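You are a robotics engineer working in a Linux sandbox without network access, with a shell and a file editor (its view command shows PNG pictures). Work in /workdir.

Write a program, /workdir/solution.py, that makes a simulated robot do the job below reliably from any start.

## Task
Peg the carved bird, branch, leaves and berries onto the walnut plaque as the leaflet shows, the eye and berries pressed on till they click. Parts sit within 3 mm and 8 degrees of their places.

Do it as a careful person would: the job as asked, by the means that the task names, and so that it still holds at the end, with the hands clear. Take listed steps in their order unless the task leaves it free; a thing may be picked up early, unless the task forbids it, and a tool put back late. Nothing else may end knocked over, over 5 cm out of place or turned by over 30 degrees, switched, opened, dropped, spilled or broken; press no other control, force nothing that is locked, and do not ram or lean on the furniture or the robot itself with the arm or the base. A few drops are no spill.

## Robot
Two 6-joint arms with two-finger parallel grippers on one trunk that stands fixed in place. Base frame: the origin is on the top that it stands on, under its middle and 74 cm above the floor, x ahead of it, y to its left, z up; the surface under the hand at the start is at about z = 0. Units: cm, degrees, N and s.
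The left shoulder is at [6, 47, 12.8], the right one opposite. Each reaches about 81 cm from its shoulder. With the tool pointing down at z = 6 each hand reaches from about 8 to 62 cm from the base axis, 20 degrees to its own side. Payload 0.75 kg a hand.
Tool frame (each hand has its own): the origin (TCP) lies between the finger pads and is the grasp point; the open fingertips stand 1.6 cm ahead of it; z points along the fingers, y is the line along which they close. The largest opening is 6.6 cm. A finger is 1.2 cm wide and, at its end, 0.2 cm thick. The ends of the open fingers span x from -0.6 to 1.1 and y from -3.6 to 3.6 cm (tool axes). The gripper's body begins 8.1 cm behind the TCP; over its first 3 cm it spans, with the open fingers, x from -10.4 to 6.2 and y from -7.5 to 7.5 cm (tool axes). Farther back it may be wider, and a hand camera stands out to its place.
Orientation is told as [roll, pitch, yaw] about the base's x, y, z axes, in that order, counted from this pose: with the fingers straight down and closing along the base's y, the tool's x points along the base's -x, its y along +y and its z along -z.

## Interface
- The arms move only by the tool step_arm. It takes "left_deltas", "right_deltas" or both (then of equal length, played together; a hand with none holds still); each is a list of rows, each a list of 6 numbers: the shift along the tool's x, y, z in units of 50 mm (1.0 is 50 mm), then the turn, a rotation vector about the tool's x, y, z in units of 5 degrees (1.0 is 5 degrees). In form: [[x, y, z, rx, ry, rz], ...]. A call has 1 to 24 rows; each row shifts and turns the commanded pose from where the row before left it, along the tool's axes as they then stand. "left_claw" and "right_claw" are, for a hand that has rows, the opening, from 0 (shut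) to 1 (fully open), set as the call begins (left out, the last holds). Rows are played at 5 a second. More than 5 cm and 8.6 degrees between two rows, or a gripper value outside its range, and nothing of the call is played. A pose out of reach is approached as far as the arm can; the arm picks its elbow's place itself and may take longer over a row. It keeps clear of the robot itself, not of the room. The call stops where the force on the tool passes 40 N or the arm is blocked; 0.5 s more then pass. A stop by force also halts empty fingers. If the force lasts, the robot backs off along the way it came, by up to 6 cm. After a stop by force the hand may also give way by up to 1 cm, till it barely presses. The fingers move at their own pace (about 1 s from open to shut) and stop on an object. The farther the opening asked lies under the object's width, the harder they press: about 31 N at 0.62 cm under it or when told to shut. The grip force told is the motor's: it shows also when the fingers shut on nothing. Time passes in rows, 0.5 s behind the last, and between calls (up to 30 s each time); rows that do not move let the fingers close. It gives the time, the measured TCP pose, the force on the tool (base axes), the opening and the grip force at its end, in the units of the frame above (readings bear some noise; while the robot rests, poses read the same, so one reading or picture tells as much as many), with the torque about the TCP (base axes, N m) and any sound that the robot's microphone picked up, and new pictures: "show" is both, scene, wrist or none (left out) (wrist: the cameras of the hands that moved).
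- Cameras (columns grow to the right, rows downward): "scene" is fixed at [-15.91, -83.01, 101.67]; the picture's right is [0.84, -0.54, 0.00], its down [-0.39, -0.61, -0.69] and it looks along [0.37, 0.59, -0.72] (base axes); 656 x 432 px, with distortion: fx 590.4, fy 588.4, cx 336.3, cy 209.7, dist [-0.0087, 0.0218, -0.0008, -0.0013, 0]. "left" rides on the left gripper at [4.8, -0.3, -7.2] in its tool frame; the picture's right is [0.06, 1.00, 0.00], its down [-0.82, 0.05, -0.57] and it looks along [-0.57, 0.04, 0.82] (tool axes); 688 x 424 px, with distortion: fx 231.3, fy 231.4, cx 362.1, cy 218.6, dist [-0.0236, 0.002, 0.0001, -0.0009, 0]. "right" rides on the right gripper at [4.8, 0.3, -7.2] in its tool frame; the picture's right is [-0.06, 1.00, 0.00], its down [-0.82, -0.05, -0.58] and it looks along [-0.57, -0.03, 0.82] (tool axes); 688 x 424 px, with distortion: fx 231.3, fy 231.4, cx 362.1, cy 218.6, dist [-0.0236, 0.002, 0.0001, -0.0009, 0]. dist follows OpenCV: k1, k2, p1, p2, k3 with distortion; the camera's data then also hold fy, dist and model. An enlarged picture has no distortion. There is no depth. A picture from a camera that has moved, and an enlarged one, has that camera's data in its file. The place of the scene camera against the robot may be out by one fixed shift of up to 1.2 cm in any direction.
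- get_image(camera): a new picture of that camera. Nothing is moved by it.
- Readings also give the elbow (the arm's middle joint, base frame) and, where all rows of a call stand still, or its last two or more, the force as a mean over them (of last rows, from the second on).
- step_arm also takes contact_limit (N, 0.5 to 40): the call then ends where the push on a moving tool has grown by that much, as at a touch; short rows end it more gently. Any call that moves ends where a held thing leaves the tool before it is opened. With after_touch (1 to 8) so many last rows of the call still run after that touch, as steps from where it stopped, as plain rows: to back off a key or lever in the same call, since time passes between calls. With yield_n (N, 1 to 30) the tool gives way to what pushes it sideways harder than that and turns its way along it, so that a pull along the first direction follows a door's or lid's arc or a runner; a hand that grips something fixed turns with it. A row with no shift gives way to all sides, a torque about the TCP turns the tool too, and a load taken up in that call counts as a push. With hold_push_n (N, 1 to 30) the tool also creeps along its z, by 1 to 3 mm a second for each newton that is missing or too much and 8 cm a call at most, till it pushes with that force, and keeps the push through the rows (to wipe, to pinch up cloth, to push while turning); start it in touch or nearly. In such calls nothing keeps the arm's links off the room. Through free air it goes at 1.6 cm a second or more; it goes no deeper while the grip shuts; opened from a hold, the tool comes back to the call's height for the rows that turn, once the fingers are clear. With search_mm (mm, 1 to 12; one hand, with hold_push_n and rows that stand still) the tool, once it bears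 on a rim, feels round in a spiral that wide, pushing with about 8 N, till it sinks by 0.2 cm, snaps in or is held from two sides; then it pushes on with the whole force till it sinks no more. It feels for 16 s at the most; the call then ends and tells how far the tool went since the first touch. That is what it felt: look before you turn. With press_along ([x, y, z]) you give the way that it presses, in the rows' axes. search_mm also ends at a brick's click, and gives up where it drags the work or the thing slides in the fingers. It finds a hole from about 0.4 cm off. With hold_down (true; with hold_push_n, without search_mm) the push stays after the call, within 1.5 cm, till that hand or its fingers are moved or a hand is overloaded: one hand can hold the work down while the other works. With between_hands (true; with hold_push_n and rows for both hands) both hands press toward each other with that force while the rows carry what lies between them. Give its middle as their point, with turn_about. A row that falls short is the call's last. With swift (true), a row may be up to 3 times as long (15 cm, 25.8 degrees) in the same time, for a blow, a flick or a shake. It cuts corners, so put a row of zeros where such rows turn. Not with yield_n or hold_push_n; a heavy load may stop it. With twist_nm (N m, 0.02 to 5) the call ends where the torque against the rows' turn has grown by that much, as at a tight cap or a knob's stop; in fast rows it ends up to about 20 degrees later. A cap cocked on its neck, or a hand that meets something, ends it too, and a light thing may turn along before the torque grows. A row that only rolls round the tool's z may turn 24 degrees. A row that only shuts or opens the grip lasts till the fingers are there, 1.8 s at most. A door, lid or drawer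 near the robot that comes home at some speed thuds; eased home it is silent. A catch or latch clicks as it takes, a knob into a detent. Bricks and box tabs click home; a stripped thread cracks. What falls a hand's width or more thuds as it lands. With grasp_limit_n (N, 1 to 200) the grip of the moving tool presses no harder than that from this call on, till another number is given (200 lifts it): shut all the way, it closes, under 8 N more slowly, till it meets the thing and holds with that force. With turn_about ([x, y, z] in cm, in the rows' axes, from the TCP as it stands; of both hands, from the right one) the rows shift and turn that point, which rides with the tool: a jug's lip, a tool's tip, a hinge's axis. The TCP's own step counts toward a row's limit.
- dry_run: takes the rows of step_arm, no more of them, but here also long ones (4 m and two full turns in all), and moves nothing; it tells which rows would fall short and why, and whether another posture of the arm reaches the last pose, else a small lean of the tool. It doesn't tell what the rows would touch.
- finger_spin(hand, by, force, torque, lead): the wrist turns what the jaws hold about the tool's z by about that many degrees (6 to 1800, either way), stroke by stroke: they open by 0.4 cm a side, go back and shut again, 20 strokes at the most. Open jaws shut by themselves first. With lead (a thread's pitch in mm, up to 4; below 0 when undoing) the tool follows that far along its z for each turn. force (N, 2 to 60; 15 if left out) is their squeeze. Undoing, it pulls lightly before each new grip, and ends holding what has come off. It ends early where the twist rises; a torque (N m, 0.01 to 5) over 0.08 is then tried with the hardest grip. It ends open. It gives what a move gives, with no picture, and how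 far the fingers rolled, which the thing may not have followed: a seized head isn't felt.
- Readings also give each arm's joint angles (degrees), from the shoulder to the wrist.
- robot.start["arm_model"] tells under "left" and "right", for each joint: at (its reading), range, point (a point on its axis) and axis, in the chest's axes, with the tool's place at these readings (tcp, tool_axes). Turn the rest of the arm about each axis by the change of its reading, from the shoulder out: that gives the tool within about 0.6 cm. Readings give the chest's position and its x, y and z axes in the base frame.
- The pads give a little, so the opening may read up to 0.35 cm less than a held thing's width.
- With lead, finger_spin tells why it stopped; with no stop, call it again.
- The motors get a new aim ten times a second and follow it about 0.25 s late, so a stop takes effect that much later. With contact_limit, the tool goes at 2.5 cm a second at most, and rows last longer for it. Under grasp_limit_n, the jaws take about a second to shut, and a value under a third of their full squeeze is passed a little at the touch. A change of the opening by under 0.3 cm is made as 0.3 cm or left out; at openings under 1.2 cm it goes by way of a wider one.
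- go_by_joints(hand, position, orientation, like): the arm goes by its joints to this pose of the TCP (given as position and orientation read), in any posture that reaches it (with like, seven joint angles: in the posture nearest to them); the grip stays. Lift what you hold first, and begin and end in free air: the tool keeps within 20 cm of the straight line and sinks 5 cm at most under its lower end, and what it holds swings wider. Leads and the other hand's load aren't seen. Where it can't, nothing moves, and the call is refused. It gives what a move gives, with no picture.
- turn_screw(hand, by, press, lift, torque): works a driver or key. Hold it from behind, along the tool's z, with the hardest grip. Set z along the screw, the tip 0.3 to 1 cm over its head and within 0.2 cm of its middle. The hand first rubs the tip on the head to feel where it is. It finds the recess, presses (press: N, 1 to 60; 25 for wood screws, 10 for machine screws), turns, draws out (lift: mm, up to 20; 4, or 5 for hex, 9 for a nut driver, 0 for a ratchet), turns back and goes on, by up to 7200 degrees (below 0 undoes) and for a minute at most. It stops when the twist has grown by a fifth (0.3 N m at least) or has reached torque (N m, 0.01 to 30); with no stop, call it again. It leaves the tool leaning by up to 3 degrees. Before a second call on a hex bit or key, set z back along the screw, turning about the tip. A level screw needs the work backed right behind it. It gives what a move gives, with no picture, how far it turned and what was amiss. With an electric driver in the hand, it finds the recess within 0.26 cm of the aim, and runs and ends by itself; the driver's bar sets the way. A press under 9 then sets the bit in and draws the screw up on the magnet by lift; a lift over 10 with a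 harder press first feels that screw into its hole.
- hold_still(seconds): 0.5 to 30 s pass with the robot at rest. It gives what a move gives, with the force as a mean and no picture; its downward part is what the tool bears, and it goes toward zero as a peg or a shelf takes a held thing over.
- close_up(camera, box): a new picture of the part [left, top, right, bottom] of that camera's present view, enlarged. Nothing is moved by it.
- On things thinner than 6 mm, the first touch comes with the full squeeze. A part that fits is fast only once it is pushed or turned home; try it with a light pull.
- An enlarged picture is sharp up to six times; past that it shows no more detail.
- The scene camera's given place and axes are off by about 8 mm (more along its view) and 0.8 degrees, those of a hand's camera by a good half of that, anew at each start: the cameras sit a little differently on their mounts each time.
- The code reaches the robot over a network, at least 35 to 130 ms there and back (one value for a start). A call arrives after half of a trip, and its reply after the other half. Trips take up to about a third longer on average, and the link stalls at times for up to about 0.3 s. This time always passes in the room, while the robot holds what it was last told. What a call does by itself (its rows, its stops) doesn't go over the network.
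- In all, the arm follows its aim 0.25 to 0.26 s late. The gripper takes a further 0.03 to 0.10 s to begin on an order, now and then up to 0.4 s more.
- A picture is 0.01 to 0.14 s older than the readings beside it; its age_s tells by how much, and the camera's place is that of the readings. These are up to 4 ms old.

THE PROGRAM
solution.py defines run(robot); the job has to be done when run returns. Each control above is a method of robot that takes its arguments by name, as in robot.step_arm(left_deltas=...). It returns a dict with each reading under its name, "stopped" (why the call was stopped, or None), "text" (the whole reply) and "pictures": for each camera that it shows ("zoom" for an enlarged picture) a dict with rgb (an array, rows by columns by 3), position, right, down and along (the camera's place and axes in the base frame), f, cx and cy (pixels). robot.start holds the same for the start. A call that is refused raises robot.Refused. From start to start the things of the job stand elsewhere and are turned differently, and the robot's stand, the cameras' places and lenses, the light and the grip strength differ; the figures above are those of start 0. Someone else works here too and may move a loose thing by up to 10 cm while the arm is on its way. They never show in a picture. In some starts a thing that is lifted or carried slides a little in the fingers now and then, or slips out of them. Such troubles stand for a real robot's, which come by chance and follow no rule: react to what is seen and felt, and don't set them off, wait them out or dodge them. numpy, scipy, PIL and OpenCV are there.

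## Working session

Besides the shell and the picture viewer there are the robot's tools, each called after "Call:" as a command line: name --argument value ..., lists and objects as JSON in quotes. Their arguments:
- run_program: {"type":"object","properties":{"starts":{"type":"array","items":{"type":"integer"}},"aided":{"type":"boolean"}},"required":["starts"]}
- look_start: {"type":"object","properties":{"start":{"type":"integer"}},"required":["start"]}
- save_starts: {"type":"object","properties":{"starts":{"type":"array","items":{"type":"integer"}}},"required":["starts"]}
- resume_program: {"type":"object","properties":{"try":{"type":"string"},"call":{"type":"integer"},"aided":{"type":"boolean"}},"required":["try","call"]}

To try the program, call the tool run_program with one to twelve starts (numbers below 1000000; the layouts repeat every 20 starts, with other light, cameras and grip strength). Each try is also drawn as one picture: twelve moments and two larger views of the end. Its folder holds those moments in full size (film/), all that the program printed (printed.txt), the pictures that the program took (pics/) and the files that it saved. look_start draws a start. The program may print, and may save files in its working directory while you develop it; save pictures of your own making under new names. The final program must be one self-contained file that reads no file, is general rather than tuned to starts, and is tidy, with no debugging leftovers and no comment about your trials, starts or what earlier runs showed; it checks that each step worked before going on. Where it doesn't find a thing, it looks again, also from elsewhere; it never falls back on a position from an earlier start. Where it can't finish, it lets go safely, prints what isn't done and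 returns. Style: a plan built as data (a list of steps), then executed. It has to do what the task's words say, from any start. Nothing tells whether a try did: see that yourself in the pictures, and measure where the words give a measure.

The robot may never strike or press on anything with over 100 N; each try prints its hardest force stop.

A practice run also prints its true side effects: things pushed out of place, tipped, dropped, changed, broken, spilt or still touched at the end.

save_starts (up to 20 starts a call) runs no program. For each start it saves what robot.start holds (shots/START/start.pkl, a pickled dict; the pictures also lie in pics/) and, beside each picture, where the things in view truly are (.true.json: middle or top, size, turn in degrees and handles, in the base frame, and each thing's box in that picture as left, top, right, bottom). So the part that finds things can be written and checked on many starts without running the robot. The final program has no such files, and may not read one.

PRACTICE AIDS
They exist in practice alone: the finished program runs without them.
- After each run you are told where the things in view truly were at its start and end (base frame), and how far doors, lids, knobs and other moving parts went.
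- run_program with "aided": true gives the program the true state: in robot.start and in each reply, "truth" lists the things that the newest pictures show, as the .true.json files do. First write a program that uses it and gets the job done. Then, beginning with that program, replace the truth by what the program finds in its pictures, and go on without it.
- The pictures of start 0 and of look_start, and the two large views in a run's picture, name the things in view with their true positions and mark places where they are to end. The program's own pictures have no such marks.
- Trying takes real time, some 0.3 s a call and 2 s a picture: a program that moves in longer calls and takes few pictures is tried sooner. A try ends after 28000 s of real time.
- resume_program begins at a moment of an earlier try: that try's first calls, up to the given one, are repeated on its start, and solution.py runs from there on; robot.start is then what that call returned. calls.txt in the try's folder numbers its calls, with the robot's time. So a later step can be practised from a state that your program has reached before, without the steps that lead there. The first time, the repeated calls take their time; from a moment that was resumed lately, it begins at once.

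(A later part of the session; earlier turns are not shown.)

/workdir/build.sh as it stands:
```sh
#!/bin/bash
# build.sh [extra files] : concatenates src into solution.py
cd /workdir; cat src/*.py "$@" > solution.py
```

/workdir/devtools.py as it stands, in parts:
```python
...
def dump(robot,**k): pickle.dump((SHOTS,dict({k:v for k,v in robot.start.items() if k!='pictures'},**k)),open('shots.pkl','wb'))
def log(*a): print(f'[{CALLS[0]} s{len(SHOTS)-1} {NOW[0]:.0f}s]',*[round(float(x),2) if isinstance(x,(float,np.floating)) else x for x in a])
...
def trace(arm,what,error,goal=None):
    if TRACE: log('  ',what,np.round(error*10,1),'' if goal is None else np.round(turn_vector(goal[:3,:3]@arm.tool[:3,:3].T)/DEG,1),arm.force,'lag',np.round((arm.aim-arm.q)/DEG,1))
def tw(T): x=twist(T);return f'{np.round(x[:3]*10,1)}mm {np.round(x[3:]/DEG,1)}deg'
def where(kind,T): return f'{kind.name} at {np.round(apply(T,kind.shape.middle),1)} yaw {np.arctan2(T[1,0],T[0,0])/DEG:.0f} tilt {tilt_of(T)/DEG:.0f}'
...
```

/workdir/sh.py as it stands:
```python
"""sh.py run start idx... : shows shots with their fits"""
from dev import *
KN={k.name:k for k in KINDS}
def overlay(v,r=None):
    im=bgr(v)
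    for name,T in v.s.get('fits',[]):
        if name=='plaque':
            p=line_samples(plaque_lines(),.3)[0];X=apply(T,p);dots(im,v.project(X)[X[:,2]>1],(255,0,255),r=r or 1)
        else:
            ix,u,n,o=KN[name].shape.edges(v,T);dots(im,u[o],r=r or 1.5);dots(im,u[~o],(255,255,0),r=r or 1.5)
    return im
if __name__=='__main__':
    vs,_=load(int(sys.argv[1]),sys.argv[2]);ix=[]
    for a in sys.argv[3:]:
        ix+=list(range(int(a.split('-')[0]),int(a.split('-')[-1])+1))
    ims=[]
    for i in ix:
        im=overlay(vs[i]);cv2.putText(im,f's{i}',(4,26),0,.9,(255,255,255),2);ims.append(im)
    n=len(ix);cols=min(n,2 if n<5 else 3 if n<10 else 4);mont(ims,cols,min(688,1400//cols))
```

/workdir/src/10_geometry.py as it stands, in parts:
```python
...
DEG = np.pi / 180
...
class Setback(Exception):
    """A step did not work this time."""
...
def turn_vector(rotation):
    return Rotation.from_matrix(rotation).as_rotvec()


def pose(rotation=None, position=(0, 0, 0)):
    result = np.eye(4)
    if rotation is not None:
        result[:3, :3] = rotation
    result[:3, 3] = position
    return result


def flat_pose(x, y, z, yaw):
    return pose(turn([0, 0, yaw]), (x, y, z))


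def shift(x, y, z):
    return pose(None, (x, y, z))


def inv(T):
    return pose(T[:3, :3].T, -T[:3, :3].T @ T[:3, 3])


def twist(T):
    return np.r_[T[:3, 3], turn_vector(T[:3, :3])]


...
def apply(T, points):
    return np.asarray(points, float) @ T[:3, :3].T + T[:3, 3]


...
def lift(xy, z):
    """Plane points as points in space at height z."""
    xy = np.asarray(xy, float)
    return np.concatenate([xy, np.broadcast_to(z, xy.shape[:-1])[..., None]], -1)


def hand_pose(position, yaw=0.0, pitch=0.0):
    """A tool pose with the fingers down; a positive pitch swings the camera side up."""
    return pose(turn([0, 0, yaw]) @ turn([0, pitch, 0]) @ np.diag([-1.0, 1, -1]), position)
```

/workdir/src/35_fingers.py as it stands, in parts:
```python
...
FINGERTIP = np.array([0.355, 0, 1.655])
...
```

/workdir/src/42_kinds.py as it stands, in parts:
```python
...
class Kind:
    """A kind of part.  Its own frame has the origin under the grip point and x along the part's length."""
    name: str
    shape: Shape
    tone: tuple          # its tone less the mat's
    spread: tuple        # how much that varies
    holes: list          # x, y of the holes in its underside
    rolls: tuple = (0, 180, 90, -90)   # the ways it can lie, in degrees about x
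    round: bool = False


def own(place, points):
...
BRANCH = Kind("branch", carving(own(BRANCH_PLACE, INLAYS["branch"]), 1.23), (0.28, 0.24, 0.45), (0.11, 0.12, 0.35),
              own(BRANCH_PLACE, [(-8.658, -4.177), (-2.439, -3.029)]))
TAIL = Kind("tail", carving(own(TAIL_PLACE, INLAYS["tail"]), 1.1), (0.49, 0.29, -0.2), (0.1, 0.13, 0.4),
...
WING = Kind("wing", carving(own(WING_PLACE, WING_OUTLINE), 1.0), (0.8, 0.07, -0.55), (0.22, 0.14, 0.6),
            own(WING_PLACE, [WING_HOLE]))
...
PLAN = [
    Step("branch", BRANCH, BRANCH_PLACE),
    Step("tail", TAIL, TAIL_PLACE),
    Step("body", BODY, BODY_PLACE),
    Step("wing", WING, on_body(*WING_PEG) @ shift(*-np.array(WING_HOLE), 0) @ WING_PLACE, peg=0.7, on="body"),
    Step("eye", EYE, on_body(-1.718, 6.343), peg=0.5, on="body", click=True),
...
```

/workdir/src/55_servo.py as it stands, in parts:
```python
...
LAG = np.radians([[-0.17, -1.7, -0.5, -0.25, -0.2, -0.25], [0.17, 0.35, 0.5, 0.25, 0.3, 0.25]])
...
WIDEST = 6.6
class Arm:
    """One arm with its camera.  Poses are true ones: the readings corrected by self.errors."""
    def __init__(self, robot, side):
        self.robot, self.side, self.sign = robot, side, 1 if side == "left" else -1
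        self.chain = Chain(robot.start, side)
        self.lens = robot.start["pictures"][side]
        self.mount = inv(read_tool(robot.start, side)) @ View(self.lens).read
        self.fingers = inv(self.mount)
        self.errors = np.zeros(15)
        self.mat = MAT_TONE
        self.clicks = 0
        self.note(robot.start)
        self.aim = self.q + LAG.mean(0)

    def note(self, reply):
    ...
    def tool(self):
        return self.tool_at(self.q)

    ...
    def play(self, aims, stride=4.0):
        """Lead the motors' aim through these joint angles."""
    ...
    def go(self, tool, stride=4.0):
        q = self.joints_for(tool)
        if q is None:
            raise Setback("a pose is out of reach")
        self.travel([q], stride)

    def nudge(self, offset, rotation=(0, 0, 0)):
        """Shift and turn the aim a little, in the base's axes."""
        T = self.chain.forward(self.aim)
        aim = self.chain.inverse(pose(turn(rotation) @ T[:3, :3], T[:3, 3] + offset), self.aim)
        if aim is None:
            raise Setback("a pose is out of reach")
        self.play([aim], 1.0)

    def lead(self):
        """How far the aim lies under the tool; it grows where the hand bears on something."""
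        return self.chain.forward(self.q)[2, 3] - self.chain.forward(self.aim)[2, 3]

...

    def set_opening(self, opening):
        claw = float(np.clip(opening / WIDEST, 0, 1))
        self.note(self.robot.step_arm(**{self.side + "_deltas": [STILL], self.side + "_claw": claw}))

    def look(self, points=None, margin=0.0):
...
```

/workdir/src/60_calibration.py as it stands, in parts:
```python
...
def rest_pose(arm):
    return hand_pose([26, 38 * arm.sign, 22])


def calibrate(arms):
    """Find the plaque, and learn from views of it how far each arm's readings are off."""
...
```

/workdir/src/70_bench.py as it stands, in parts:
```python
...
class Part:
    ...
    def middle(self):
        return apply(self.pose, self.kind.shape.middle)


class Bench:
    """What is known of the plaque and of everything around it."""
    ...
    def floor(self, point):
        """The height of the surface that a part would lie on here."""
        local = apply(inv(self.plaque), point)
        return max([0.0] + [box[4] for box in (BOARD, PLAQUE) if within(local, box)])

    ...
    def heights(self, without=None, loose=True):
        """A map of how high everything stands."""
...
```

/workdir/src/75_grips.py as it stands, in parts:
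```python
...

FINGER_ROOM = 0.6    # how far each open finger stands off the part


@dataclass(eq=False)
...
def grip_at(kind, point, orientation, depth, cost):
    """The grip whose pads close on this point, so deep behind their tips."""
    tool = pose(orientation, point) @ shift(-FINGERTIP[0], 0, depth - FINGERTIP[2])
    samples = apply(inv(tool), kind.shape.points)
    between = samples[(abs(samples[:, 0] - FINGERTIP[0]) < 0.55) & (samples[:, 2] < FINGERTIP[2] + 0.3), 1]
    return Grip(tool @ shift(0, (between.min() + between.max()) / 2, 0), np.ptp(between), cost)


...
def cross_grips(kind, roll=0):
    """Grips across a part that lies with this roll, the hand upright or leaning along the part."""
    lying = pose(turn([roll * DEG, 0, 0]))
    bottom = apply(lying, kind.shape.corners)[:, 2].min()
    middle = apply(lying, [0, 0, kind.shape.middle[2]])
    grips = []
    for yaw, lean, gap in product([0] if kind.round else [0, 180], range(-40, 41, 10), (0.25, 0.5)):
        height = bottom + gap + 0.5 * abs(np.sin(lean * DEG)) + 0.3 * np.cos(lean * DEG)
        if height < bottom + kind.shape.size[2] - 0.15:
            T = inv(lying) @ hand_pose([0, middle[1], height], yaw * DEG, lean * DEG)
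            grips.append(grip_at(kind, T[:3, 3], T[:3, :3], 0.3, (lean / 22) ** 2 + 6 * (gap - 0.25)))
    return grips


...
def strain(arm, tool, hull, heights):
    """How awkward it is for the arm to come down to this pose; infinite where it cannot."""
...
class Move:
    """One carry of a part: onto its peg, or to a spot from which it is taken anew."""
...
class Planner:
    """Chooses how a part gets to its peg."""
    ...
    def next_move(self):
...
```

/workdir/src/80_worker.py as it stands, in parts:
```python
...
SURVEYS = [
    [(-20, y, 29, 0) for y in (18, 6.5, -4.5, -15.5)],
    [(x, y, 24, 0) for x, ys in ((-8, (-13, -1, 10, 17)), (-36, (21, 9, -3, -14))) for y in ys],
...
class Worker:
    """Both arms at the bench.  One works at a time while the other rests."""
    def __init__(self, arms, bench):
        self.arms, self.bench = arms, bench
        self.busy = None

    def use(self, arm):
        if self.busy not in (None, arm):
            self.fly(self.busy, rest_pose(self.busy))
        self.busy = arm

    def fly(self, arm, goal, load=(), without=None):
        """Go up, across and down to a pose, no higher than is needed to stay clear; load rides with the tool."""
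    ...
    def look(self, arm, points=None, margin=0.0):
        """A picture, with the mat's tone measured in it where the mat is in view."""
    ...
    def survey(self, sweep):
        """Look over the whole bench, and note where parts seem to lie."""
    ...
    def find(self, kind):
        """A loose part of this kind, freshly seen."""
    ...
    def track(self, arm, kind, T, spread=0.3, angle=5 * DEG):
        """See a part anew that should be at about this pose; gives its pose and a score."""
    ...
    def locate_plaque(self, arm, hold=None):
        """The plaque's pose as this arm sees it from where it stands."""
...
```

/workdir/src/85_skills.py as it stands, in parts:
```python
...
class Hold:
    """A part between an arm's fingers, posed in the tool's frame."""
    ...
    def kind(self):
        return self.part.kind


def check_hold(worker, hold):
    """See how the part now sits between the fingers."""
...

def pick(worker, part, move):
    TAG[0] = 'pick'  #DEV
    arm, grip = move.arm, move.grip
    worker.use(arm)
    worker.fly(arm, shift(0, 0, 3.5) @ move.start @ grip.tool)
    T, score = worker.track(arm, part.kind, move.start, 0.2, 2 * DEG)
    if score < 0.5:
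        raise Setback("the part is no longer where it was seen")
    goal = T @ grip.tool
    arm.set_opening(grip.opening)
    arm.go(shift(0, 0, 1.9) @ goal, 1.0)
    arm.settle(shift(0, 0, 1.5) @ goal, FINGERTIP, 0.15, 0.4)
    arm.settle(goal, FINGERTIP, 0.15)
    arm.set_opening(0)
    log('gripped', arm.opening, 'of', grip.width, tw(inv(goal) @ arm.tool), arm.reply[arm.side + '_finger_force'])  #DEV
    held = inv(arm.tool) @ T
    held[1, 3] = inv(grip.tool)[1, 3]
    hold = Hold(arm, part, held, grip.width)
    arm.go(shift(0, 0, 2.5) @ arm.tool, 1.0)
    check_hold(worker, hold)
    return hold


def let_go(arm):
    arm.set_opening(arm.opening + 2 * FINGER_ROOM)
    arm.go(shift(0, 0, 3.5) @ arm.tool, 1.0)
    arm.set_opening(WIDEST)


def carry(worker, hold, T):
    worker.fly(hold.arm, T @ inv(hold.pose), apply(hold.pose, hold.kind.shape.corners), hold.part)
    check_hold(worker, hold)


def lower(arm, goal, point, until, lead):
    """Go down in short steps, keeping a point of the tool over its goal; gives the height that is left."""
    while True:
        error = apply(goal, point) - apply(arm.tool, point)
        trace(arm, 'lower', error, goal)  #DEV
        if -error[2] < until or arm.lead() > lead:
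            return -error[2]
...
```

```bash
cd /workdir && cut -c1-170 runs/021_start0/printed.txt | sed -n 3,62p; python3 sh.py 21 0 25-36
```

```text
[53 s23 86s] survey (np.float64(-21.05), np.float64(21.55)) 115 leaf 31,-30 0.91; wing 43,25 0.91; leaf 30,-23 0.90; leaf 49,-13 0.89; berry 36,-23 0.84; leaf 17,-33 0.79
[55 s24 96s] inspect 0.97 branch at [46.7  1.7  2. ] yaw 89 tilt 0
[55 s24 96s] move branch 0.85 left True [ 8.  -0.1 18.5]mm [  -0. -160.   -0.]deg
[58 s25 103s] track branch 0.94 [-0.3  0.2 -0.1]mm [-1.   0.2 -0.1]deg
[60 s25 106s]    settle [ 0.2 -0.9  5.9] [-1.  -0.9  0. ] [ 20.1 -17.8  -2.7] lag [ 0.2 -3.2  1.6 -0.  -1.1 -0.4]
[61 s25 107s]    settle [0.1 0.5 2.1] [-0.5 -0.2 -0. ] [ 20.7 -16.9  -1.2] lag [ 0.1 -3.1  1.5  0.2 -0.9 -0.7]
[61 s25 107s]    settle [  0.1   0.5 -12.9] [-0.5 -0.2 -0. ] [ 20.7 -16.9  -1.2] lag [ 0.1 -3.1  1.5  0.2 -0.9 -0.7]
[62 s25 108s]    settle [ 0.3 -0.4 -7.4] [-0.4  0.1  0. ] [ 19.4 -17.   -1.4] lag [ 0.  -2.7  1.2  0.4 -0.8 -0.7]
[63 s25 108s]    settle [-0.3  0.5 -7.8] [-0.2  0.5 -0. ] [ 16.2 -13.2  -0.2] lag [-0.  -2.3  1.3  0.6 -0.9 -0.9]
[64 s25 109s]    settle [ 0.   0.2 -3.5] [-0.1  0.5  0.1] [ 15.3 -13.4  -0.1] lag [-0.  -2.2  1.2  0.5 -0.7 -0.8]
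[65 s25 110s]    settle [ 0.1  0.3 -3.2] [-0.   0.5  0.1] [ 14.5 -13.    0.1] lag [-0.  -2.1  1.3  0.5 -0.9 -0.8]
[66 s25 111s]    settle [ 0.3  0.6 -2.4] [0.1 0.6 0.3] [ 13.1 -12.7   0.5] lag [-0.1 -2.   1.3  0.4 -0.9 -0.7]
[67 s25 111s]    settle [ 0.2  0.7 -2.3] [0.1 0.7 0.2] [ 12.5 -11.7   0.5] lag [-0.1 -1.9  1.4  0.5 -1.  -0.9]
[68 s25 112s]    settle [ 1.1 -0.4  0.5] [0.  0.6 0.4] [ 14.6 -12.4  -0.2] lag [-0.1 -1.9  1.1  0.5 -0.9 -0.7]
[69 s25 113s] gripped 1.6 of 1.68 [-0.1  0.7  0.8]mm [0.7 0.2 0.6]deg 30.9
[71 s26 115s] track branch 0.96 [-1.3  0.   1.4]mm [-0.2  0.   1. ]deg
[74 s27 122s] track branch 0.97 [ 0.9  0.1 -1.1]mm [-0.6  0.3 -0. ]deg
[75 s28 122s] plaque 0.94 [-0.1  0.1  0. ]mm [ 0.1 -0.  -0. ]deg
[77 s29 124s] track branch 0.87 [-0.7 -0.1  1. ]mm [0.1 0.1 0.1]deg
[78 s30 124s] plaque 0.94 [-0.3  0.1  0.2]mm [ 0.1 -0.1 -0.1]deg
[78 s30 124s]    settle [-0.  -2.4 -3.7] [-1.1 -0.2 -0.2] [  8.8 -15.6  -1.1] lag [ 0.2 -2.4  0.8 -0.  -0.7  0.3]
[79 s30 125s]    settle [ 0.3 -2.  -3.9] [-1.1 -0.1 -0.2] [ 0.5 -0.6 -3.3] lag [ 0.2 -1.9  0.3  0.  -0.7  0.3]
[80 s30 126s]    settle [-0.2  1.1 -6.4] [-0.5  0.3 -0.2] [-5.9 12.1 -4.6] lag [ 0.2 -1.4  0.5  0.1 -0.8  0.3]
[81 s30 126s]    settle [-0.7  2.3 -3.5] [-0.   0.5 -0.1] [  7.5 -15.2   2.5] lag [ 0.1 -1.4  0.8  0.1 -0.5  0.3]
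[82 s30 127s]    settle [0.3 0.2 1.8] [-0.3  0.3 -0. ] [  9.2 -16.9   0.9] lag [ 0.1 -1.8  0.8  0.  -0.5  0.3]
[83 s30 128s]    settle [0.3 0.1 1.9] [-0.4  0.3 -0. ] [ 3.2 -4.6 -2.4] lag [ 0.1 -1.9  0.8  0.  -0.5  0.3]
[84 s30 129s]    settle [0.3 0.1 1.7] [-0.4  0.3 -0. ] [ 0.3 -1.2 -3.9] lag [ 0.1 -1.9  0.6  0.  -0.3  0.2]
[85 s30 129s]    settle [ 0.5 -0.4  1.3] [-0.5  0.3 -0.1] [-0.6  1.6 -4.5] lag [ 0.  -1.9  0.4  0.1 -0.2  0.2]
[86 s30 130s]    settle [ 0.6 -0.7  0.9] [-0.6  0.2 -0.1] [-3.1  5.9 -4.8] lag [ 0.  -1.8  0.2  0.1 -0.1  0.1]
[87 s30 131s]    settle [ 0.8 -0.3 -1.3] [-0.6  0.3 -0.2] [-4.3  9.1 -5.7] lag [-0.  -1.6  0.1  0.  -0.3 -0. ]
[88 s30 132s]    settle [ 0.6  0.  -1.8] [-0.5  0.3 -0.2] [-4.7  9.5 -4.9] lag [-0.1 -1.4  0.1  0.  -0.3 -0. ]
[89 s30 132s]    settle [-0.2  1.  -3.2] [-0.2  0.4 -0.1] [-5.6 11.9 -5.1] lag [-0.1 -1.3  0.4 -0.  -0.5  0. ]
[90 s30 133s]    settle [-0.4  1.4 -2. ] [-0.1  0.5 -0.1] [  7.2 -15.2   2.1] lag [-0.1 -1.5  0.9  0.  -0.7 -0. ]
[91 s30 134s]    settle [-0.2  0.1  1.7] [-0.3  0.4 -0.1] [  8.2 -20.3   1.9] lag [-0.1 -1.8  0.9  0.  -0.6 -0. ]
[92 s30 135s]    settle [-0.1 -0.   1.7] [-0.3  0.4 -0.1] [  9.3 -19.6   0.2] lag [-0.1 -1.8  0.8  0.  -0.4 -0. ]
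[93 s30 136s]    lower [-0.1 -0.1 -9.3] [-0.3  0.4 -0.1] [ 4.1 -8.8 -2.7] lag [-0.1 -1.9  0.6  0.  -0.3 -0. ]
[94 s30 136s]    lower [-0.  -0.3 -9.1] [-0.4  0.4 -0.1] [  9.9 -23.1   3.3] lag [-0.1 -1.8  0.9  0.1 -0.6  0. ]
[95 s30 137s]    lower [-0.  -0.4 -9. ] [-0.4  0.4 -0.1] [  4.9 -10.7   2.2] lag [-0.1 -1.6  0.9  0.1 -0.9  0. ]
[96 s30 138s]    lower [-0.  -0.2 -8.8] [-0.3  0.4 -0.1] [  7.  -15.1   4.5] lag [-0.  -1.4  0.9  0.  -1.   0.1]
[97 s30 138s]    lower [-0.3  0.1 -6.7] [-0.1  0.5 -0.1] [  5.9 -14.2   2. ] lag [-0.  -1.3  0.7  0.  -0.7  0. ]
[98 s30 139s]    lower [-0.1  0.3 -5.2] [-0.   0.6 -0.2] [  5.6 -12.6   3. ] lag [-0.1 -1.3  0.7  0.1 -0.6 -0.1]
[99 s30 140s]    lower [-0.   0.2 -3.3] [ 0.1  0.6 -0.1] [  5.8 -13.4   1.7] lag [-0.1 -1.2  0.6  0.1 -0.5 -0. ]
[100 s30 141s]    lower [-0.   0.2 -1.2] [ 0.2  0.6 -0.1] [  5.7 -14.4   3.8] lag [-0.  -1.1  0.5  0.  -0.4 -0. ]
[101 s30 142s]    lower [-0.   0.2 -0.9] [ 0.2  0.6 -0.1] [  7.1 -14.7   3.7] lag [-0.  -1.1  0.8  0.  -0.7  0. ]
[102 s30 142s]    lower [-0.1  0.2 -0.7] [ 0.4  0.7 -0. ] [  9.5 -19.2   8.8] lag [-0.1 -0.8  0.7  0.  -0.6  0. ]
[103 s30 143s]    lower [ 0.   0.2 -0.8] [ 0.5  0.7 -0. ] [  8.6 -19.3   9.1] lag [-0.1 -0.6  0.8  0.  -0.8  0. ]
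[104 s30 144s]    lower [-0.   0.2 -0.7] [0.5 0.8 0. ] [  8.6 -17.6  11.5] lag [-0.1 -0.4  0.8  0.1 -0.9  0. ]
[105 s30 144s]    lower [-0.1  0.2 -0.5] [0.6 0.8 0. ] [  7.1 -16.7  12.9] lag [-0.1 -0.3  0.9  0.  -1.1  0.1]
[106 s30 145s]    lower [-0.2  0.2 -0.4] [0.8 0.9 0.1] [  6.9 -16.6  14.7] lag [-0.1  0.   0.8  0.1 -1.   0.1]
[107 s30 146s]    lower [-0.2  0.4 -0.4] [0.9 0.9 0.1] [  6.3 -14.   15.8] lag [-0.1  0.1  1.   0.  -1.2  0.1]
[108 s30 147s]    lower [-0.2  0.4 -0.3] [1.2 1.1 0.2] [  6.6 -14.2  17.3] lag [-0.1  0.5  0.8  0.1 -1.   0.1]
[109 s30 148s]    lower [-0.2  0.4 -0.3] [1.2 1.1 0.2] [  5.1 -12.9  19. ] lag [-0.1  0.5  1.1  0.1 -1.4  0.1]
[110 s30 148s]    lower [-0.2  0.5 -0.3] [1.3 1.1 0.1] [  6.  -11.4  20.6] lag [-0.1  0.6  1.3  0.1 -1.6  0.1]
[111 s30 149s]    lower [-0.4  0.5 -0.2] [1.4 1.2 0.1] [  3.  -10.6  22.1] lag [-0.1  0.8  1.4  0.1 -1.7  0.1]
[112 s30 150s]    lower [-0.4  0.7 -0.1] [1.7 1.4 0.1] [  4.2 -10.   22.9] lag [-0.1  1.1  1.4  0.1 -1.6  0.1]
[113 s31 150s] track branch 0.9 [-0.8  0.1  1.4]mm [0.9 2.6 0.1]deg
[114 s32 150s] plaque 0.94 [ 0.2  0.2 -0. ]mm [ 0.  -0.1 -0.1]deg
[114 s32 150s] left 0.01 [-0.6  0.3  1.7]mm [2.1 0.7 0.1]deg
[118 s33 154s] plaque 0.73 [-0.   0.3  0.4]mm [ 0.1  0.  -0.1]deg
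[119 s34 154s] track branch 0.97 [ 0.5  0.6 -0. ]mm [1.3 0.5 0. ]deg
```

View /workdir/pics/m.png

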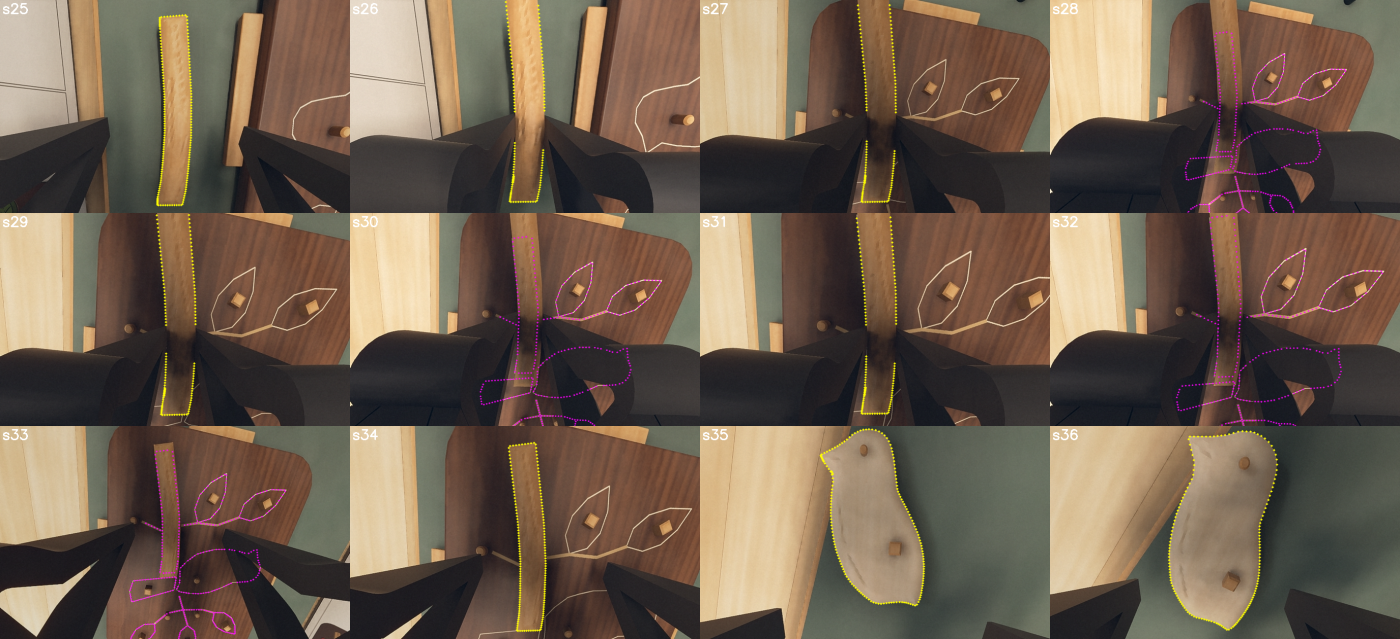

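```bash
cd /workdir && python3 - <<'EOF'
s=open('src/55_servo.py').read()
a=s.index('    def lead(self)');b=s.index('    def set_opening')
s=s[:a]+'''    def steer(self, goal, point, down):
        """One short step that lowers the aim and draws a point of the tool over the place that goal gives it."""
        error = apply(goal, point) - apply(self.tool, point)
        askew = turn_vector(goal[:3, :3] @ self.tool[:3, :3].T)
        trace(self, 'steer', error, goal)  #DEV
        self.nudge([*np.clip(0.7 * error[:2], -0.4, 0.4), -down], 0.5 * askew * (np.linalg.norm(askew) > 1.2 * DEG))

    def centre(self, goal, point, tolerance):
        """Bring a point of the tool straight over its place."""
        for _ in range(8):
            if np.hypot(*(apply(goal, point) - apply(self.tool, point))[:2]) < tolerance:
                break
            self.steer(goal, point, 0)

    def lower(self, goal, point, until, push):
        """Go down until the point is so high over its place, or the hand pushes so hard; gives the height left."""
        def height():
            return (apply(self.tool, point) - apply(goal, point))[2]

        free, clicks = max(self.force[2], 4), self.clicks
        for _ in range(40):
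            before = height()
            if before < until + 0.08 or self.force[2] > min(free + push, 34) or self.clicks > clicks:
                break
            self.steer(goal, point, np.clip(0.4 * (before - until), 0.18, 0.6) if until > -1 else 0.2)
            if before - height() > 0.08:
                free = np.clip(self.force[2], 2, 12)
        return height()

    def relax(self):
        """Stop pushing, without moving."""
        self.play([self.q + LAG.mean(0)], 1.0)

'''+s[b:]
s=s.replace('''                self.aim = self.q + LAG.mean(0)
                raise Setback("the arm was stopped")''','''                self.aim = self.q
                raise Setback("the arm was stopped")''')
s=s.replace('''        claw = float(np.clip(opening / WIDEST, 0, 1))
''','''        claw = float(np.clip(opening / WIDEST, 0, 1))
        self.shut = claw == 0
''').replace("        self.clicks = 0\n","        self.clicks, self.shut = 0, False\n")
open('src/55_servo.py','w').write(s)

s=open('src/75_grips.py').read()
s=s.replace('''    for yaw, lean, gap in product([0] if kind.round else [0, 180], range(-40, 41, 10), (0.25, 0.5)):
''','''    for yaw, lean, gap, x in product([0] if kind.round else [0, 180], range(-40, 41, 10), (0.25, 0.5), kind.grip_points):
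''').replace("hand_pose([0, middle[1], height]","hand_pose([x, middle[1], height]")
s=s.replace('''            grips.append(grip_at(kind, T[:3, 3], T[:3, :3], 0.3, (lean / 22) ** 2 + 6 * (gap - 0.25)))
''','''            grip = grip_at(kind, T[:3, 3], T[:3, :3], 0.3, (lean / 22) ** 2 + 6 * (gap - 0.25) + 0.2 * abs(x))
            sight = apply(inv(grip.tool), kind.shape.corners) - CAMERA_IN_TOOL
            grip.cost += 3 * ((sight[:, 0] / sight[:, 2]).max() > 0.08)
            grips.append(grip)
''').replace("FINGER_ROOM = 0.6    # how far each open finger stands off the part\n","FINGER_ROOM = 0.6    # how far each open finger stands off the part\nCAMERA_IN_TOOL = np.array([4.8, 0, -7.2])\n")
open('src/75_grips.py','w').write(s)
s=open('src/42_kinds.py').read()
s=s.replace("    round: bool = False\n","    round: bool = False\n    grip_points: tuple = (0,)          # where along x the fingers may take it\n")
s=s.replace("(-2.439, -3.029)]))","(-2.439, -3.029)]), grip_points=(-2.2, -1, 0, 1, 2.2))")
open('src/42_kinds.py','w').write(s)

s=open('src/85_skills.py').read()
a=s.index('def pick(')
s=s[:a]+'''def pick(worker, part, move):
    """Take the part and lift it a little."""
    TAG[0] = 'pick'  #DEV
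    arm, grip = move.arm, move.grip
    worker.use(arm)
    worker.fly(arm, shift(0, 0, 3.5) @ move.start @ grip.tool)
    T, score = worker.track(arm, part.kind, move.start, 0.15, 1.5 * DEG)
    if score < 0.45:
        raise Setback("the part is no longer where it was seen")
    goal = T @ grip.tool
    arm.set_opening(grip.opening)
    arm.go(shift(0, 0, 2.2) @ goal, 1.0)
    arm.centre(goal, FINGERTIP, 0.15)
    if arm.lower(goal, FINGERTIP, 0, 5) > 0.45:
        raise Setback("the fingers met something beside the part")
    arm.centre(goal, FINGERTIP, 0.15)
    arm.set_opening(0)
    log('gripped', arm.opening, 'of', grip.width, tw(inv(goal) @ arm.tool))  #DEV
    held = inv(arm.tool) @ T
    held[1, 3] = inv(grip.tool)[1, 3]
    worker.hold = hold = Hold(arm, part, held, grip.width)
    arm.go(shift(0, 0, 2.5) @ arm.tool, 1.0)
    check_hold(worker, hold)
    return hold


def let_go(worker, arm):
    arm.relax()
    arm.set_opening(arm.opening + 2 * FINGER_ROOM)
    worker.hold = None
    arm.go(shift(0, 0, 3.5) @ arm.tool, 1.0)
    arm.set_opening(WIDEST)


def carry(worker, hold, T):
    worker.fly(hold.arm, T @ inv(hold.pose), apply(hold.pose, hold.kind.shape.corners), hold.part)
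    check_hold(worker, hold)


def set_down(worker, hold, end):
    """Lay the held part on the mat."""
    TAG[0] = 'down'  #DEV
    arm = hold.arm
    carry(worker, hold, shift(0, 0, 2.5) @ end)
    goal = end @ inv(hold.pose)
    arm.go(shift(0, 0, 1.2) @ goal, 1.0)
    left = arm.lower(goal, hold.pose[:3, 3], -0.25, 2.5)
    log('set down', left)  #DEV
    hold.part.pose = arm.tool @ hold.pose
    let_go(worker, arm)


def aim_at_peg(worker, hold, place):
    """The tool's pose that seats the held part, from a fresh look at the part and the plaque."""
    check_hold(worker, hold)
    return worker.locate_plaque(hold.arm, hold) @ place @ inv(hold.pose)


def peg(worker, hold, step, end):
    """Set the held part on its peg and push it home; tells whether it clicked."""
    TAG[0] = 'peg'  #DEV
    arm, place, clicks = hold.arm, inv(worker.bench.plaque) @ end, hold.arm.clicks
    carry(worker, hold, shift(0, 0, step.peg + 2.5) @ end)
    goal = worker.locate_plaque(arm, hold) @ place @ inv(hold.pose)
    for attempt in range(5):
        arm.go(shift(0, 0, step.peg + 1.0) @ goal, 1.0)
        goal = aim_at_peg(worker, hold, place)
        point = apply(hold.pose, lift(np.mean(step.kind.holes, 0), 0))
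        arm.lower(goal, point, step.peg + 0.25, 4)
        arm.centre(goal, point, 0.05)
        left = arm.lower(goal, point, -1, 4)
        log('entered', step.name, left, np.round((apply(goal, point) - apply(arm.tool, point)) * 10, 1), arm.force)  #DEV
        if left < step.peg - 0.25 or step.click:
            if arm.clicks == clicks:
                left = arm.lower(goal, point, -1, 30 if step.click else 5)
            log('pushed', left, arm.force, arm.clicks - clicks)  #DEV
            if left < 0.25:
                break
        arm.relax()
        goal = aim_at_peg(worker, hold, place)
        log('missed by', tw(inv(goal @ hold.pose) @ arm.tool @ hold.pose))  #DEV
    else:
        raise Setback("the part would not go onto its peg")
    hold.part.pose = end
    let_go(worker, arm)
    return arm.clicks > clicks


def seen_in_place(worker, arm, step, end):
    """Look at a step's place; gives the part's pose in the plaque's frame, or None where it does not sit there."""
    TAG[0] = 'verify'  #DEV
    place = inv(worker.bench.plaque) @ end
    plaque = worker.locate_plaque(arm)
    T, score = worker.track(arm, step.kind, plaque @ place, 0.15, 2 * DEG)
    off = twist(inv(plaque @ place) @ T)
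    if score < 0.45 or abs(off[:3]).max() > 0.2 or np.linalg.norm(off[3:]) > 6 * DEG:
        return None
    return place @ flat_pose(off[0], off[1], 0, off[5])


def recover(worker):
    """Leave the busy hand empty, open and clear of the bench."""
    TAG[0] = 'recover'  #DEV
    arm, hold = worker.busy, worker.hold
    if hold:
        hold.part.pose = arm.tool @ hold.pose
        hold.part.pose[2, 3] += worker.bench.floor(hold.part.middle) + 0.7 - hold.part.middle[2]
    worker.hold = None
    arm.go(shift(0, 0, 2) @ arm.tool, 1.0)
    arm.set_opening(WIDEST)


def fit_step(worker, step):
    """Bring one part to its place, trying again after setbacks."""
    bench = worker.bench
    for _ in range(10):
        part = worker.find(step.kind)
        try:
            move = Planner(worker.arms, bench, part, step).next_move()
            if move is None:
                raise Setback("there is no way to take it")
            log('MOVE', step.name, move.cost, move.arm.side, 'final' if move.final else where(step.kind, move.end), tw(move.grip.tool))  #DEV
            hold = pick(worker, part, move)
            if not move.final:
                set_down(worker, hold, move.end)
                part.score = 2
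                continue
            clicked = peg(worker, hold, step, move.end)
            seen = seen_in_place(worker, move.arm, step, move.end)
            if seen is not None and clicked >= step.click:
                bench.loose.remove(part)
                bench.placed[step.name] = Part(step.kind, seen)
                log('DONE', step.name)  #DEV
                return
            log('NOT IN PLACE', seen is not None, clicked)  #DEV
        except Setback as setback:
            log('SETBACK', setback)  #DEV
            recover(worker)
    raise Setback("too many setbacks")
'''
open('src/85_skills.py','w').write(s)
s=open('src/80_worker.py').read()
s=s.replace("        self.busy = None\n","        self.busy, self.hold = None, None\n")
open('src/80_worker.py','w').write(s)
EOF
cat > e9.py <<'EOF'
def run(robot):
    global TRACE
    try:
        arms=[Arm(robot,s) for s in('left','right')]
        TAG[0]='cal';bench=Bench(calibrate(arms));w=Worker(arms,bench);w.survey(0)
        step=PLAN[3];part=w.find(WING);part2=part
        L,R=arms;g=[g for g in cross_grips(WING) if strain(L,part.pose@g.tool,g.hull,bench.heights(part))<9];g.sort(key=lambda g:g.cost)
        hold=pick(w,part,Move(0,L,g[0],part.pose,None,False));TAG[0]='under'
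        for yaw,pitch in((-90,-75),(-70,-85),(-110,-80)):
            L.go(hand_pose([30,6,22],yaw*DEG,pitch*DEG));c=apply(L.tool@hold.pose,WING.shape.middle)
            R.go(hand_pose(c+[0,-9,-3.5],90*DEG,-70*DEG));EXTRA['wing']=L.tool@hold.pose;R.look([c],3.5)
        EXTRA.clear();R.go(rest_pose(R));L.go(shift(0,0,10)@part.pose@inv(hold.pose));set_down(w,hold,part.pose)
        for step in [PLAN[2],PLAN[4],PLAN[5],PLAN[10]]:
            TRACE=step.name in('eye','berry 1')
            fit_step(w,step)
    finally: dump(robot)
EOF
./build.sh devtools.py e9.py; python3 -c "import solution"
```

```text
(no output)
```

Call:
run_program --starts '[0]'

```text
start 0: the program crashed; ended at 102 s after 56 calls; force stops 0; side effects: none; picture: runs/022_start0/film.png
truly, at the start (base frame, cm): carved branch middle [47.2, 1.6, 2.0], turned 81.0 degrees; carved bird body middle [23.5, 23.5, 2.4], turned 16.0 degrees; carved tail middle [31.7, 39.2, 0.8], turned -74.0 degrees; carved wing middle [44.0, 24.9, 1.9], turned 171.0 degrees; carved leaf middle [21.0, -18.8, 2.0], turned 28.0 degrees; carved leaf middle [30.7, -22.9, 2.0], turned 92.0 degrees; carved leaf middle [17.5, -32.5, 0.8], turned -14.0 degrees; carved leaf middle [31.2, -29.5, 2.0], turned -70.0 degrees; carved leaf middle [49.3, -13.2, 2.0], turned 136.0 degrees; eye bead middle [38.9, 16.5, 1.7], turned -70.0 degrees; wooden berry middle [47.7, -7.8, 2.0], turned 60.0 degrees; wooden berry middle [36.4, -23.1, 2.0], turned -151.0 degrees; wooden berry middle [48.1, -32.6, 2.0], turned 175.0 degrees; walnut plaque middle [32.7, 0.0, 2.6], turned -90.0 degrees; bird plaque project board middle [36.2, 0.0, 1.0], turned -90.0 degrees; leaflet middle [63.5, 0.0, 13.3], turned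 -90.0 degrees
truly, at the end (base frame, cm): carved branch middle [47.2, 1.6, 2.0], turned 81.0 degrees; carved bird body middle [23.5, 23.5, 2.4], turned 16.0 degrees; carved tail middle [31.7, 39.2, 0.8], turned -74.0 degrees; carved wing middle [48.9, 19.2, 1.9], turned 162.0 degrees; carved leaf middle [21.0, -18.8, 2.0], turned 27.0 degrees; carved leaf middle [30.7, -22.9, 2.0], turned 92.0 degrees; carved leaf middle [17.5, -32.5, 0.8], turned -14.0 degrees; carved leaf middle [31.2, -29.5, 2.0], turned -70.0 degrees; carved leaf middle [49.3, -13.2, 2.0], turned 136.0 degrees; eye bead middle [38.9, 16.5, 1.7], turned -70.0 degrees; wooden berry middle [36.4, -23.1, 2.0], turned -151.0 degrees; wooden berry middle [48.1, -32.6, 2.0], turned 175.0 degrees; duster middle [28.5, -44.2, 1.9], its own corners [[37.2, -44.5, 0.1], [25.9, -50.6, 0.1], [28.7, -39.4, 0.1], [34.9, -42.9, 3.6]], 17% lying open; bird plaque project board middle [36.2, 0.0, 1.0], turned -90.0 degrees; walnut plaque middle [32.7, 0.0, 2.6], turned -90.0 degrees; leaflet middle [63.5, 0.0, 13.3], turned -90.0 degrees
[3 s0 0s] fingers 0.97 [ 0.44  0.29 -0.05 -0.   -0.    0.  ]
[5 s1 3s] fingers 0.94 [ 0.58 -0.36 -0.41 -0.    0.    0.  ]
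[53 s23 86s] survey (np.float64(-21.05), np.float64(21.55)) 122 leaf 30,-23 0.91; leaf 31,-30 0.91; wing 43,25 0.89; leaf 49,-13 0.89; berry 36,-23 0.84; leaf 17,-33 0.78; eye 38,17 0.75; berry 47,-8 0.72; berry 48,-32 0.70; body 23,23 0.64; leaf 21,-19 0.58; branch 47,2 0.49; tail 31,40 0.46; branch 52,-33 0.35; branch 14,32 0.31; branch 18,40 0.28; branch 18,-40 0.27; branch 25,36 0.27; branch 19,-11 0.25; body 16,-12 0.24; body 16,13 0.23; eye 15,43 0.22; eye 9,37 0.21; eye 10,-37 0.21; branch 34,-41 0.20
[56 s24 97s] inspect 0.99 wing at [43.3 25.1  1.9] yaw 112 tilt 2
[58 s25 102s] track wing 0.0 [-0.   0.2  0. ]mm [-0.  -0.   0.1]deg
Traceback (most recent call last):
  File "solution.py", line 1637, in run
    hold=pick(w,part,Move(0,L,g[0],part.pose,None,False));TAG[0]='under'
  File "solution.py", line 1480, in pick
    raise Setback("the part is no longer where it was seen")
<run_path>.Setback: the part is no longer where it was seen
```

```bash
cd /workdir && python3 - <<'EOF'
s=open('e9.py').read()
s=s.replace('''        step=PLAN[3];part=w.find(WING);part2=part
        L,R=arms;g=''','''        L,R=arms
        for k in range(3):
          try:
            part=w.find(WING);g=''').replace('''        hold=pick(w,part,Move(0,L,g[0],part.pose,None,False));TAG[0]='under'
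''','''            hold=pick(w,part,Move(0,L,g[0],part.pose,None,False));TAG[0]='under';break
          except Setback as e: log(e);recover(w)
        L.go(shift(-6,0,12)@L.tool)
''')
open('e9.py','w').write(s)
s=open('src/80_worker.py').read()
s=s.replace("    [(-20, y, 29, 0) for y in (18, 6.5, -4.5, -15.5)],","    [(-6, 15, 25, 0)] + [(-21, y, 29, 0) for y in (18, 6.5, -4.5, -15.5)],")
open('src/80_worker.py','w').write(s)
EOF
./build.sh devtools.py e9.py; python3 -c "import solution"
```

```text
(no output)
```

Call:
run_program --starts '[0]'

```text
start 0: the program crashed; ended at 257 s after 192 calls; force stops 0; side effects: none; picture: runs/023_start0/film.png
truly, at the start (base frame, cm): carved branch middle [47.2, 1.6, 2.0], turned 81.0 degrees; carved bird body middle [23.5, 23.5, 2.4], turned 16.0 degrees; carved tail middle [31.7, 39.2, 0.8], turned -74.0 degrees; carved wing middle [44.0, 24.9, 1.9], turned 171.0 degrees; carved leaf middle [21.0, -18.8, 2.0], turned 28.0 degrees; carved leaf middle [30.7, -22.9, 2.0], turned 92.0 degrees; carved leaf middle [17.5, -32.5, 0.8], turned -14.0 degrees; carved leaf middle [31.2, -29.5, 2.0], turned -70.0 degrees; carved leaf middle [49.3, -13.2, 2.0], turned 136.0 degrees; eye bead middle [38.9, 16.5, 1.7], turned -70.0 degrees; wooden berry middle [47.7, -7.8, 2.0], turned 60.0 degrees; wooden berry middle [36.4, -23.1, 2.0], turned -151.0 degrees; wooden berry middle [48.1, -32.6, 2.0], turned 175.0 degrees; walnut plaque middle [32.7, 0.0, 2.6], turned -90.0 degrees; bird plaque project board middle [36.2, 0.0, 1.0], turned -90.0 degrees; leaflet middle [63.5, 0.0, 13.3], turned -90.0 degrees
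truly, at the end (base frame, cm): carved branch middle [47.2, 1.6, 2.0], turned 81.0 degrees; carved bird body middle [35.5, 0.8, 4.2], turned -90.0 degrees; carved tail middle [31.7, 39.2, 0.8], turned -74.0 degrees; carved wing middle [44.0, 24.9, 1.9], turned 170.0 degrees; carved leaf middle [21.0, -18.8, 2.0], turned 27.0 degrees; carved leaf middle [30.7, -22.8, 2.0], turned 92.0 degrees; carved leaf middle [17.5, -32.5, 0.8], turned -14.0 degrees; carved leaf middle [31.2, -29.5, 2.0], turned -70.0 degrees; carved leaf middle [49.3, -13.2, 2.0], turned 136.0 degrees; eye bead middle [38.9, 16.5, 1.7], turned -70.0 degrees; wooden berry middle [36.4, -23.1, 2.0], turned -151.0 degrees; wooden berry middle [48.1, -32.6, 2.0], turned 175.0 degrees; walnut plaque middle [32.7, -0.1, 2.6], turned -90.0 degrees; bird plaque project board middle [36.2, 0.0, 1.0], turned -90.0 degrees; duster middle [28.5, -44.2, 1.9], its own corners [[37.2, -44.5, 0.1], [25.9, -50.6, 0.1], [28.7, -39.4, 0.1], [34.9, -42.9, 3.6]], 17% lying open; leaflet middle [63.5, 0.0, 13.3], turned -90.0 degrees
spect 0.95 body at [23.1 23.   2. ] yaw -52 tilt 1
[104 s33 170s] MOVE body 1.86 left final [ 9.8 -0.2 17.6]mm [  -0. -150.   -0.]deg
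[106 s34 175s] track body 0.92 [0.2 0.  0.4]mm [-0.5 -2.2 -0.4]deg
[116 s34 184s] gripped 4.98 of 5.04 [0.  0.3 1.3]mm [ 0.2 -0.1  0. ]deg
[118 s35 186s] track body 0.89 [ 0.  -0.1 -0.2]mm [-0.3 -0.2 -0.3]deg
[120 s36 191s] track body 0.9 [-1.1 -0.1 -0.2]mm [-0.9 -1.9 -2.4]deg
[121 s37 191s] plaque 0.97 [-0.1 -0.   0.3]mm [-0.1 -0.1  0.1]deg
[123 s38 193s] track body 0.87 [0. 0. 0.]mm [-0.1  0.   0. ]deg
[124 s39 193s] plaque 0.95 [-0.1 -0.2 -0. ]mm [-0.1 -0.2  0. ]deg
[139 s39 204s] entered body 0.07 [-0.7  1.2 -0.7] [  2.8 -15.3  12.1]
[148 s39 211s] pushed -0.03 [  4.4 -15.6  20.2] 0
[153 s40 216s] plaque 0.72 [ 0.6 -0.5 -0.2]mm [-0.  -0.2  0.1]deg
[154 s41 216s] track body 0.92 [-0.   0.3  0.4]mm [-0.9 -0.9 -0.2]deg
[154 s41 216s] DONE body
[156 s42 218s] inspect 0.96 eye at [38.4 16.5  1.7] yaw -0 tilt 0
[156 s42 218s] SETBACK there is no way to take it
[160 s43 222s] inspect 0.94 eye at [38.5 16.5  1.7] yaw -0 tilt 0
[160 s43 222s] SETBACK there is no way to take it
[164 s44 226s] inspect 0.98 eye at [38.5 16.5  1.7] yaw -1 tilt 0
[164 s44 226s] SETBACK there is no way to take it
[168 s45 230s] inspect 0.98 eye at [38.5 16.5  1.7] yaw -0 tilt 0
[168 s45 230s] SETBACK there is no way to take it
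[172 s46 234s] inspect 1.0 eye at [38.4 16.5  1.8] yaw 0 tilt 0
[172 s46 234s] SETBACK there is no way to take it
[176 s47 238s] inspect 0.98 eye at [38.4 16.5  1.7] yaw -0 tilt 0
[176 s47 238s] SETBACK there is no way to take it
[180 s48 242s] inspect 1.0 eye at [38.4 16.5  1.7] yaw -0 tilt 0
[180 s48 242s] SETBACK there is no way to take it
[184 s49 246s] inspect 0.98 eye at [38.4 16.5  1.7] yaw -1 tilt 0
[184 s49 246s] SETBACK there is no way to take it
[188 s50 250s] inspect 0.96 eye at [38.4 16.5  1.7] yaw 0 tilt 0
[188 s50 250s] SETBACK there is no way to take it
[192 s51 254s] inspect 1.0 eye at [38.5 16.5  1.7] yaw -0 tilt 0
[192 s51 254s] SETBACK there is no way to take it
Traceback (most recent call last):
  File "solution.py", line 1648, in run
    fit_step(w,step)
    ~~~~~~~~^^^^^^^^
  File "solution.py", line 1610, in fit_step
    raise Setback("too many setbacks")
<run_path>.Setback: too many setbacks
```

```bash
cd /workdir && cut -c1-150 runs/023_start0/printed.txt | sed -n 4,13p; python3 sh.py 23 0 27-31 34-41
```

```text
[60 s26 103s] inspect 0.98 wing at [43.4 25.1  1.9] yaw 112 tilt 1
[62 s27 108s] track wing 0.9 [-0.1  0.2  0.3]mm [-0.4 -0.6  0.2]deg
[73 s27 117s] gripped 2.43 of 2.52 [-0.6  0.4  0.4]mm [-0.3 -0.4  0.2]deg
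[75 s28 119s] track wing 0.88 [ 0.1  0.2 -0.5]mm [ 0.4 -0.6 -0.4]deg
[93 s32 158s] track wing 0.9 [ 0.  0. -0.]mm [ 0.3 -0.1 -0.2]deg
[98 s32 162s] set down -0.05
[104 s33 170s] inspect 0.95 body at [23.1 23.   2. ] yaw -52 tilt 1
[104 s33 170s] MOVE body 1.86 left final [ 9.8 -0.2 17.6]mm [  -0. -150.   -0.]deg
[106 s34 175s] track body 0.92 [0.2 0.  0.4]mm [-0.5 -2.2 -0.4]deg
[116 s34 184s] gripped 4.98 of 5.04 [0.  0.3 1.3]mm [ 0.2 -0.1  0. ]deg
```

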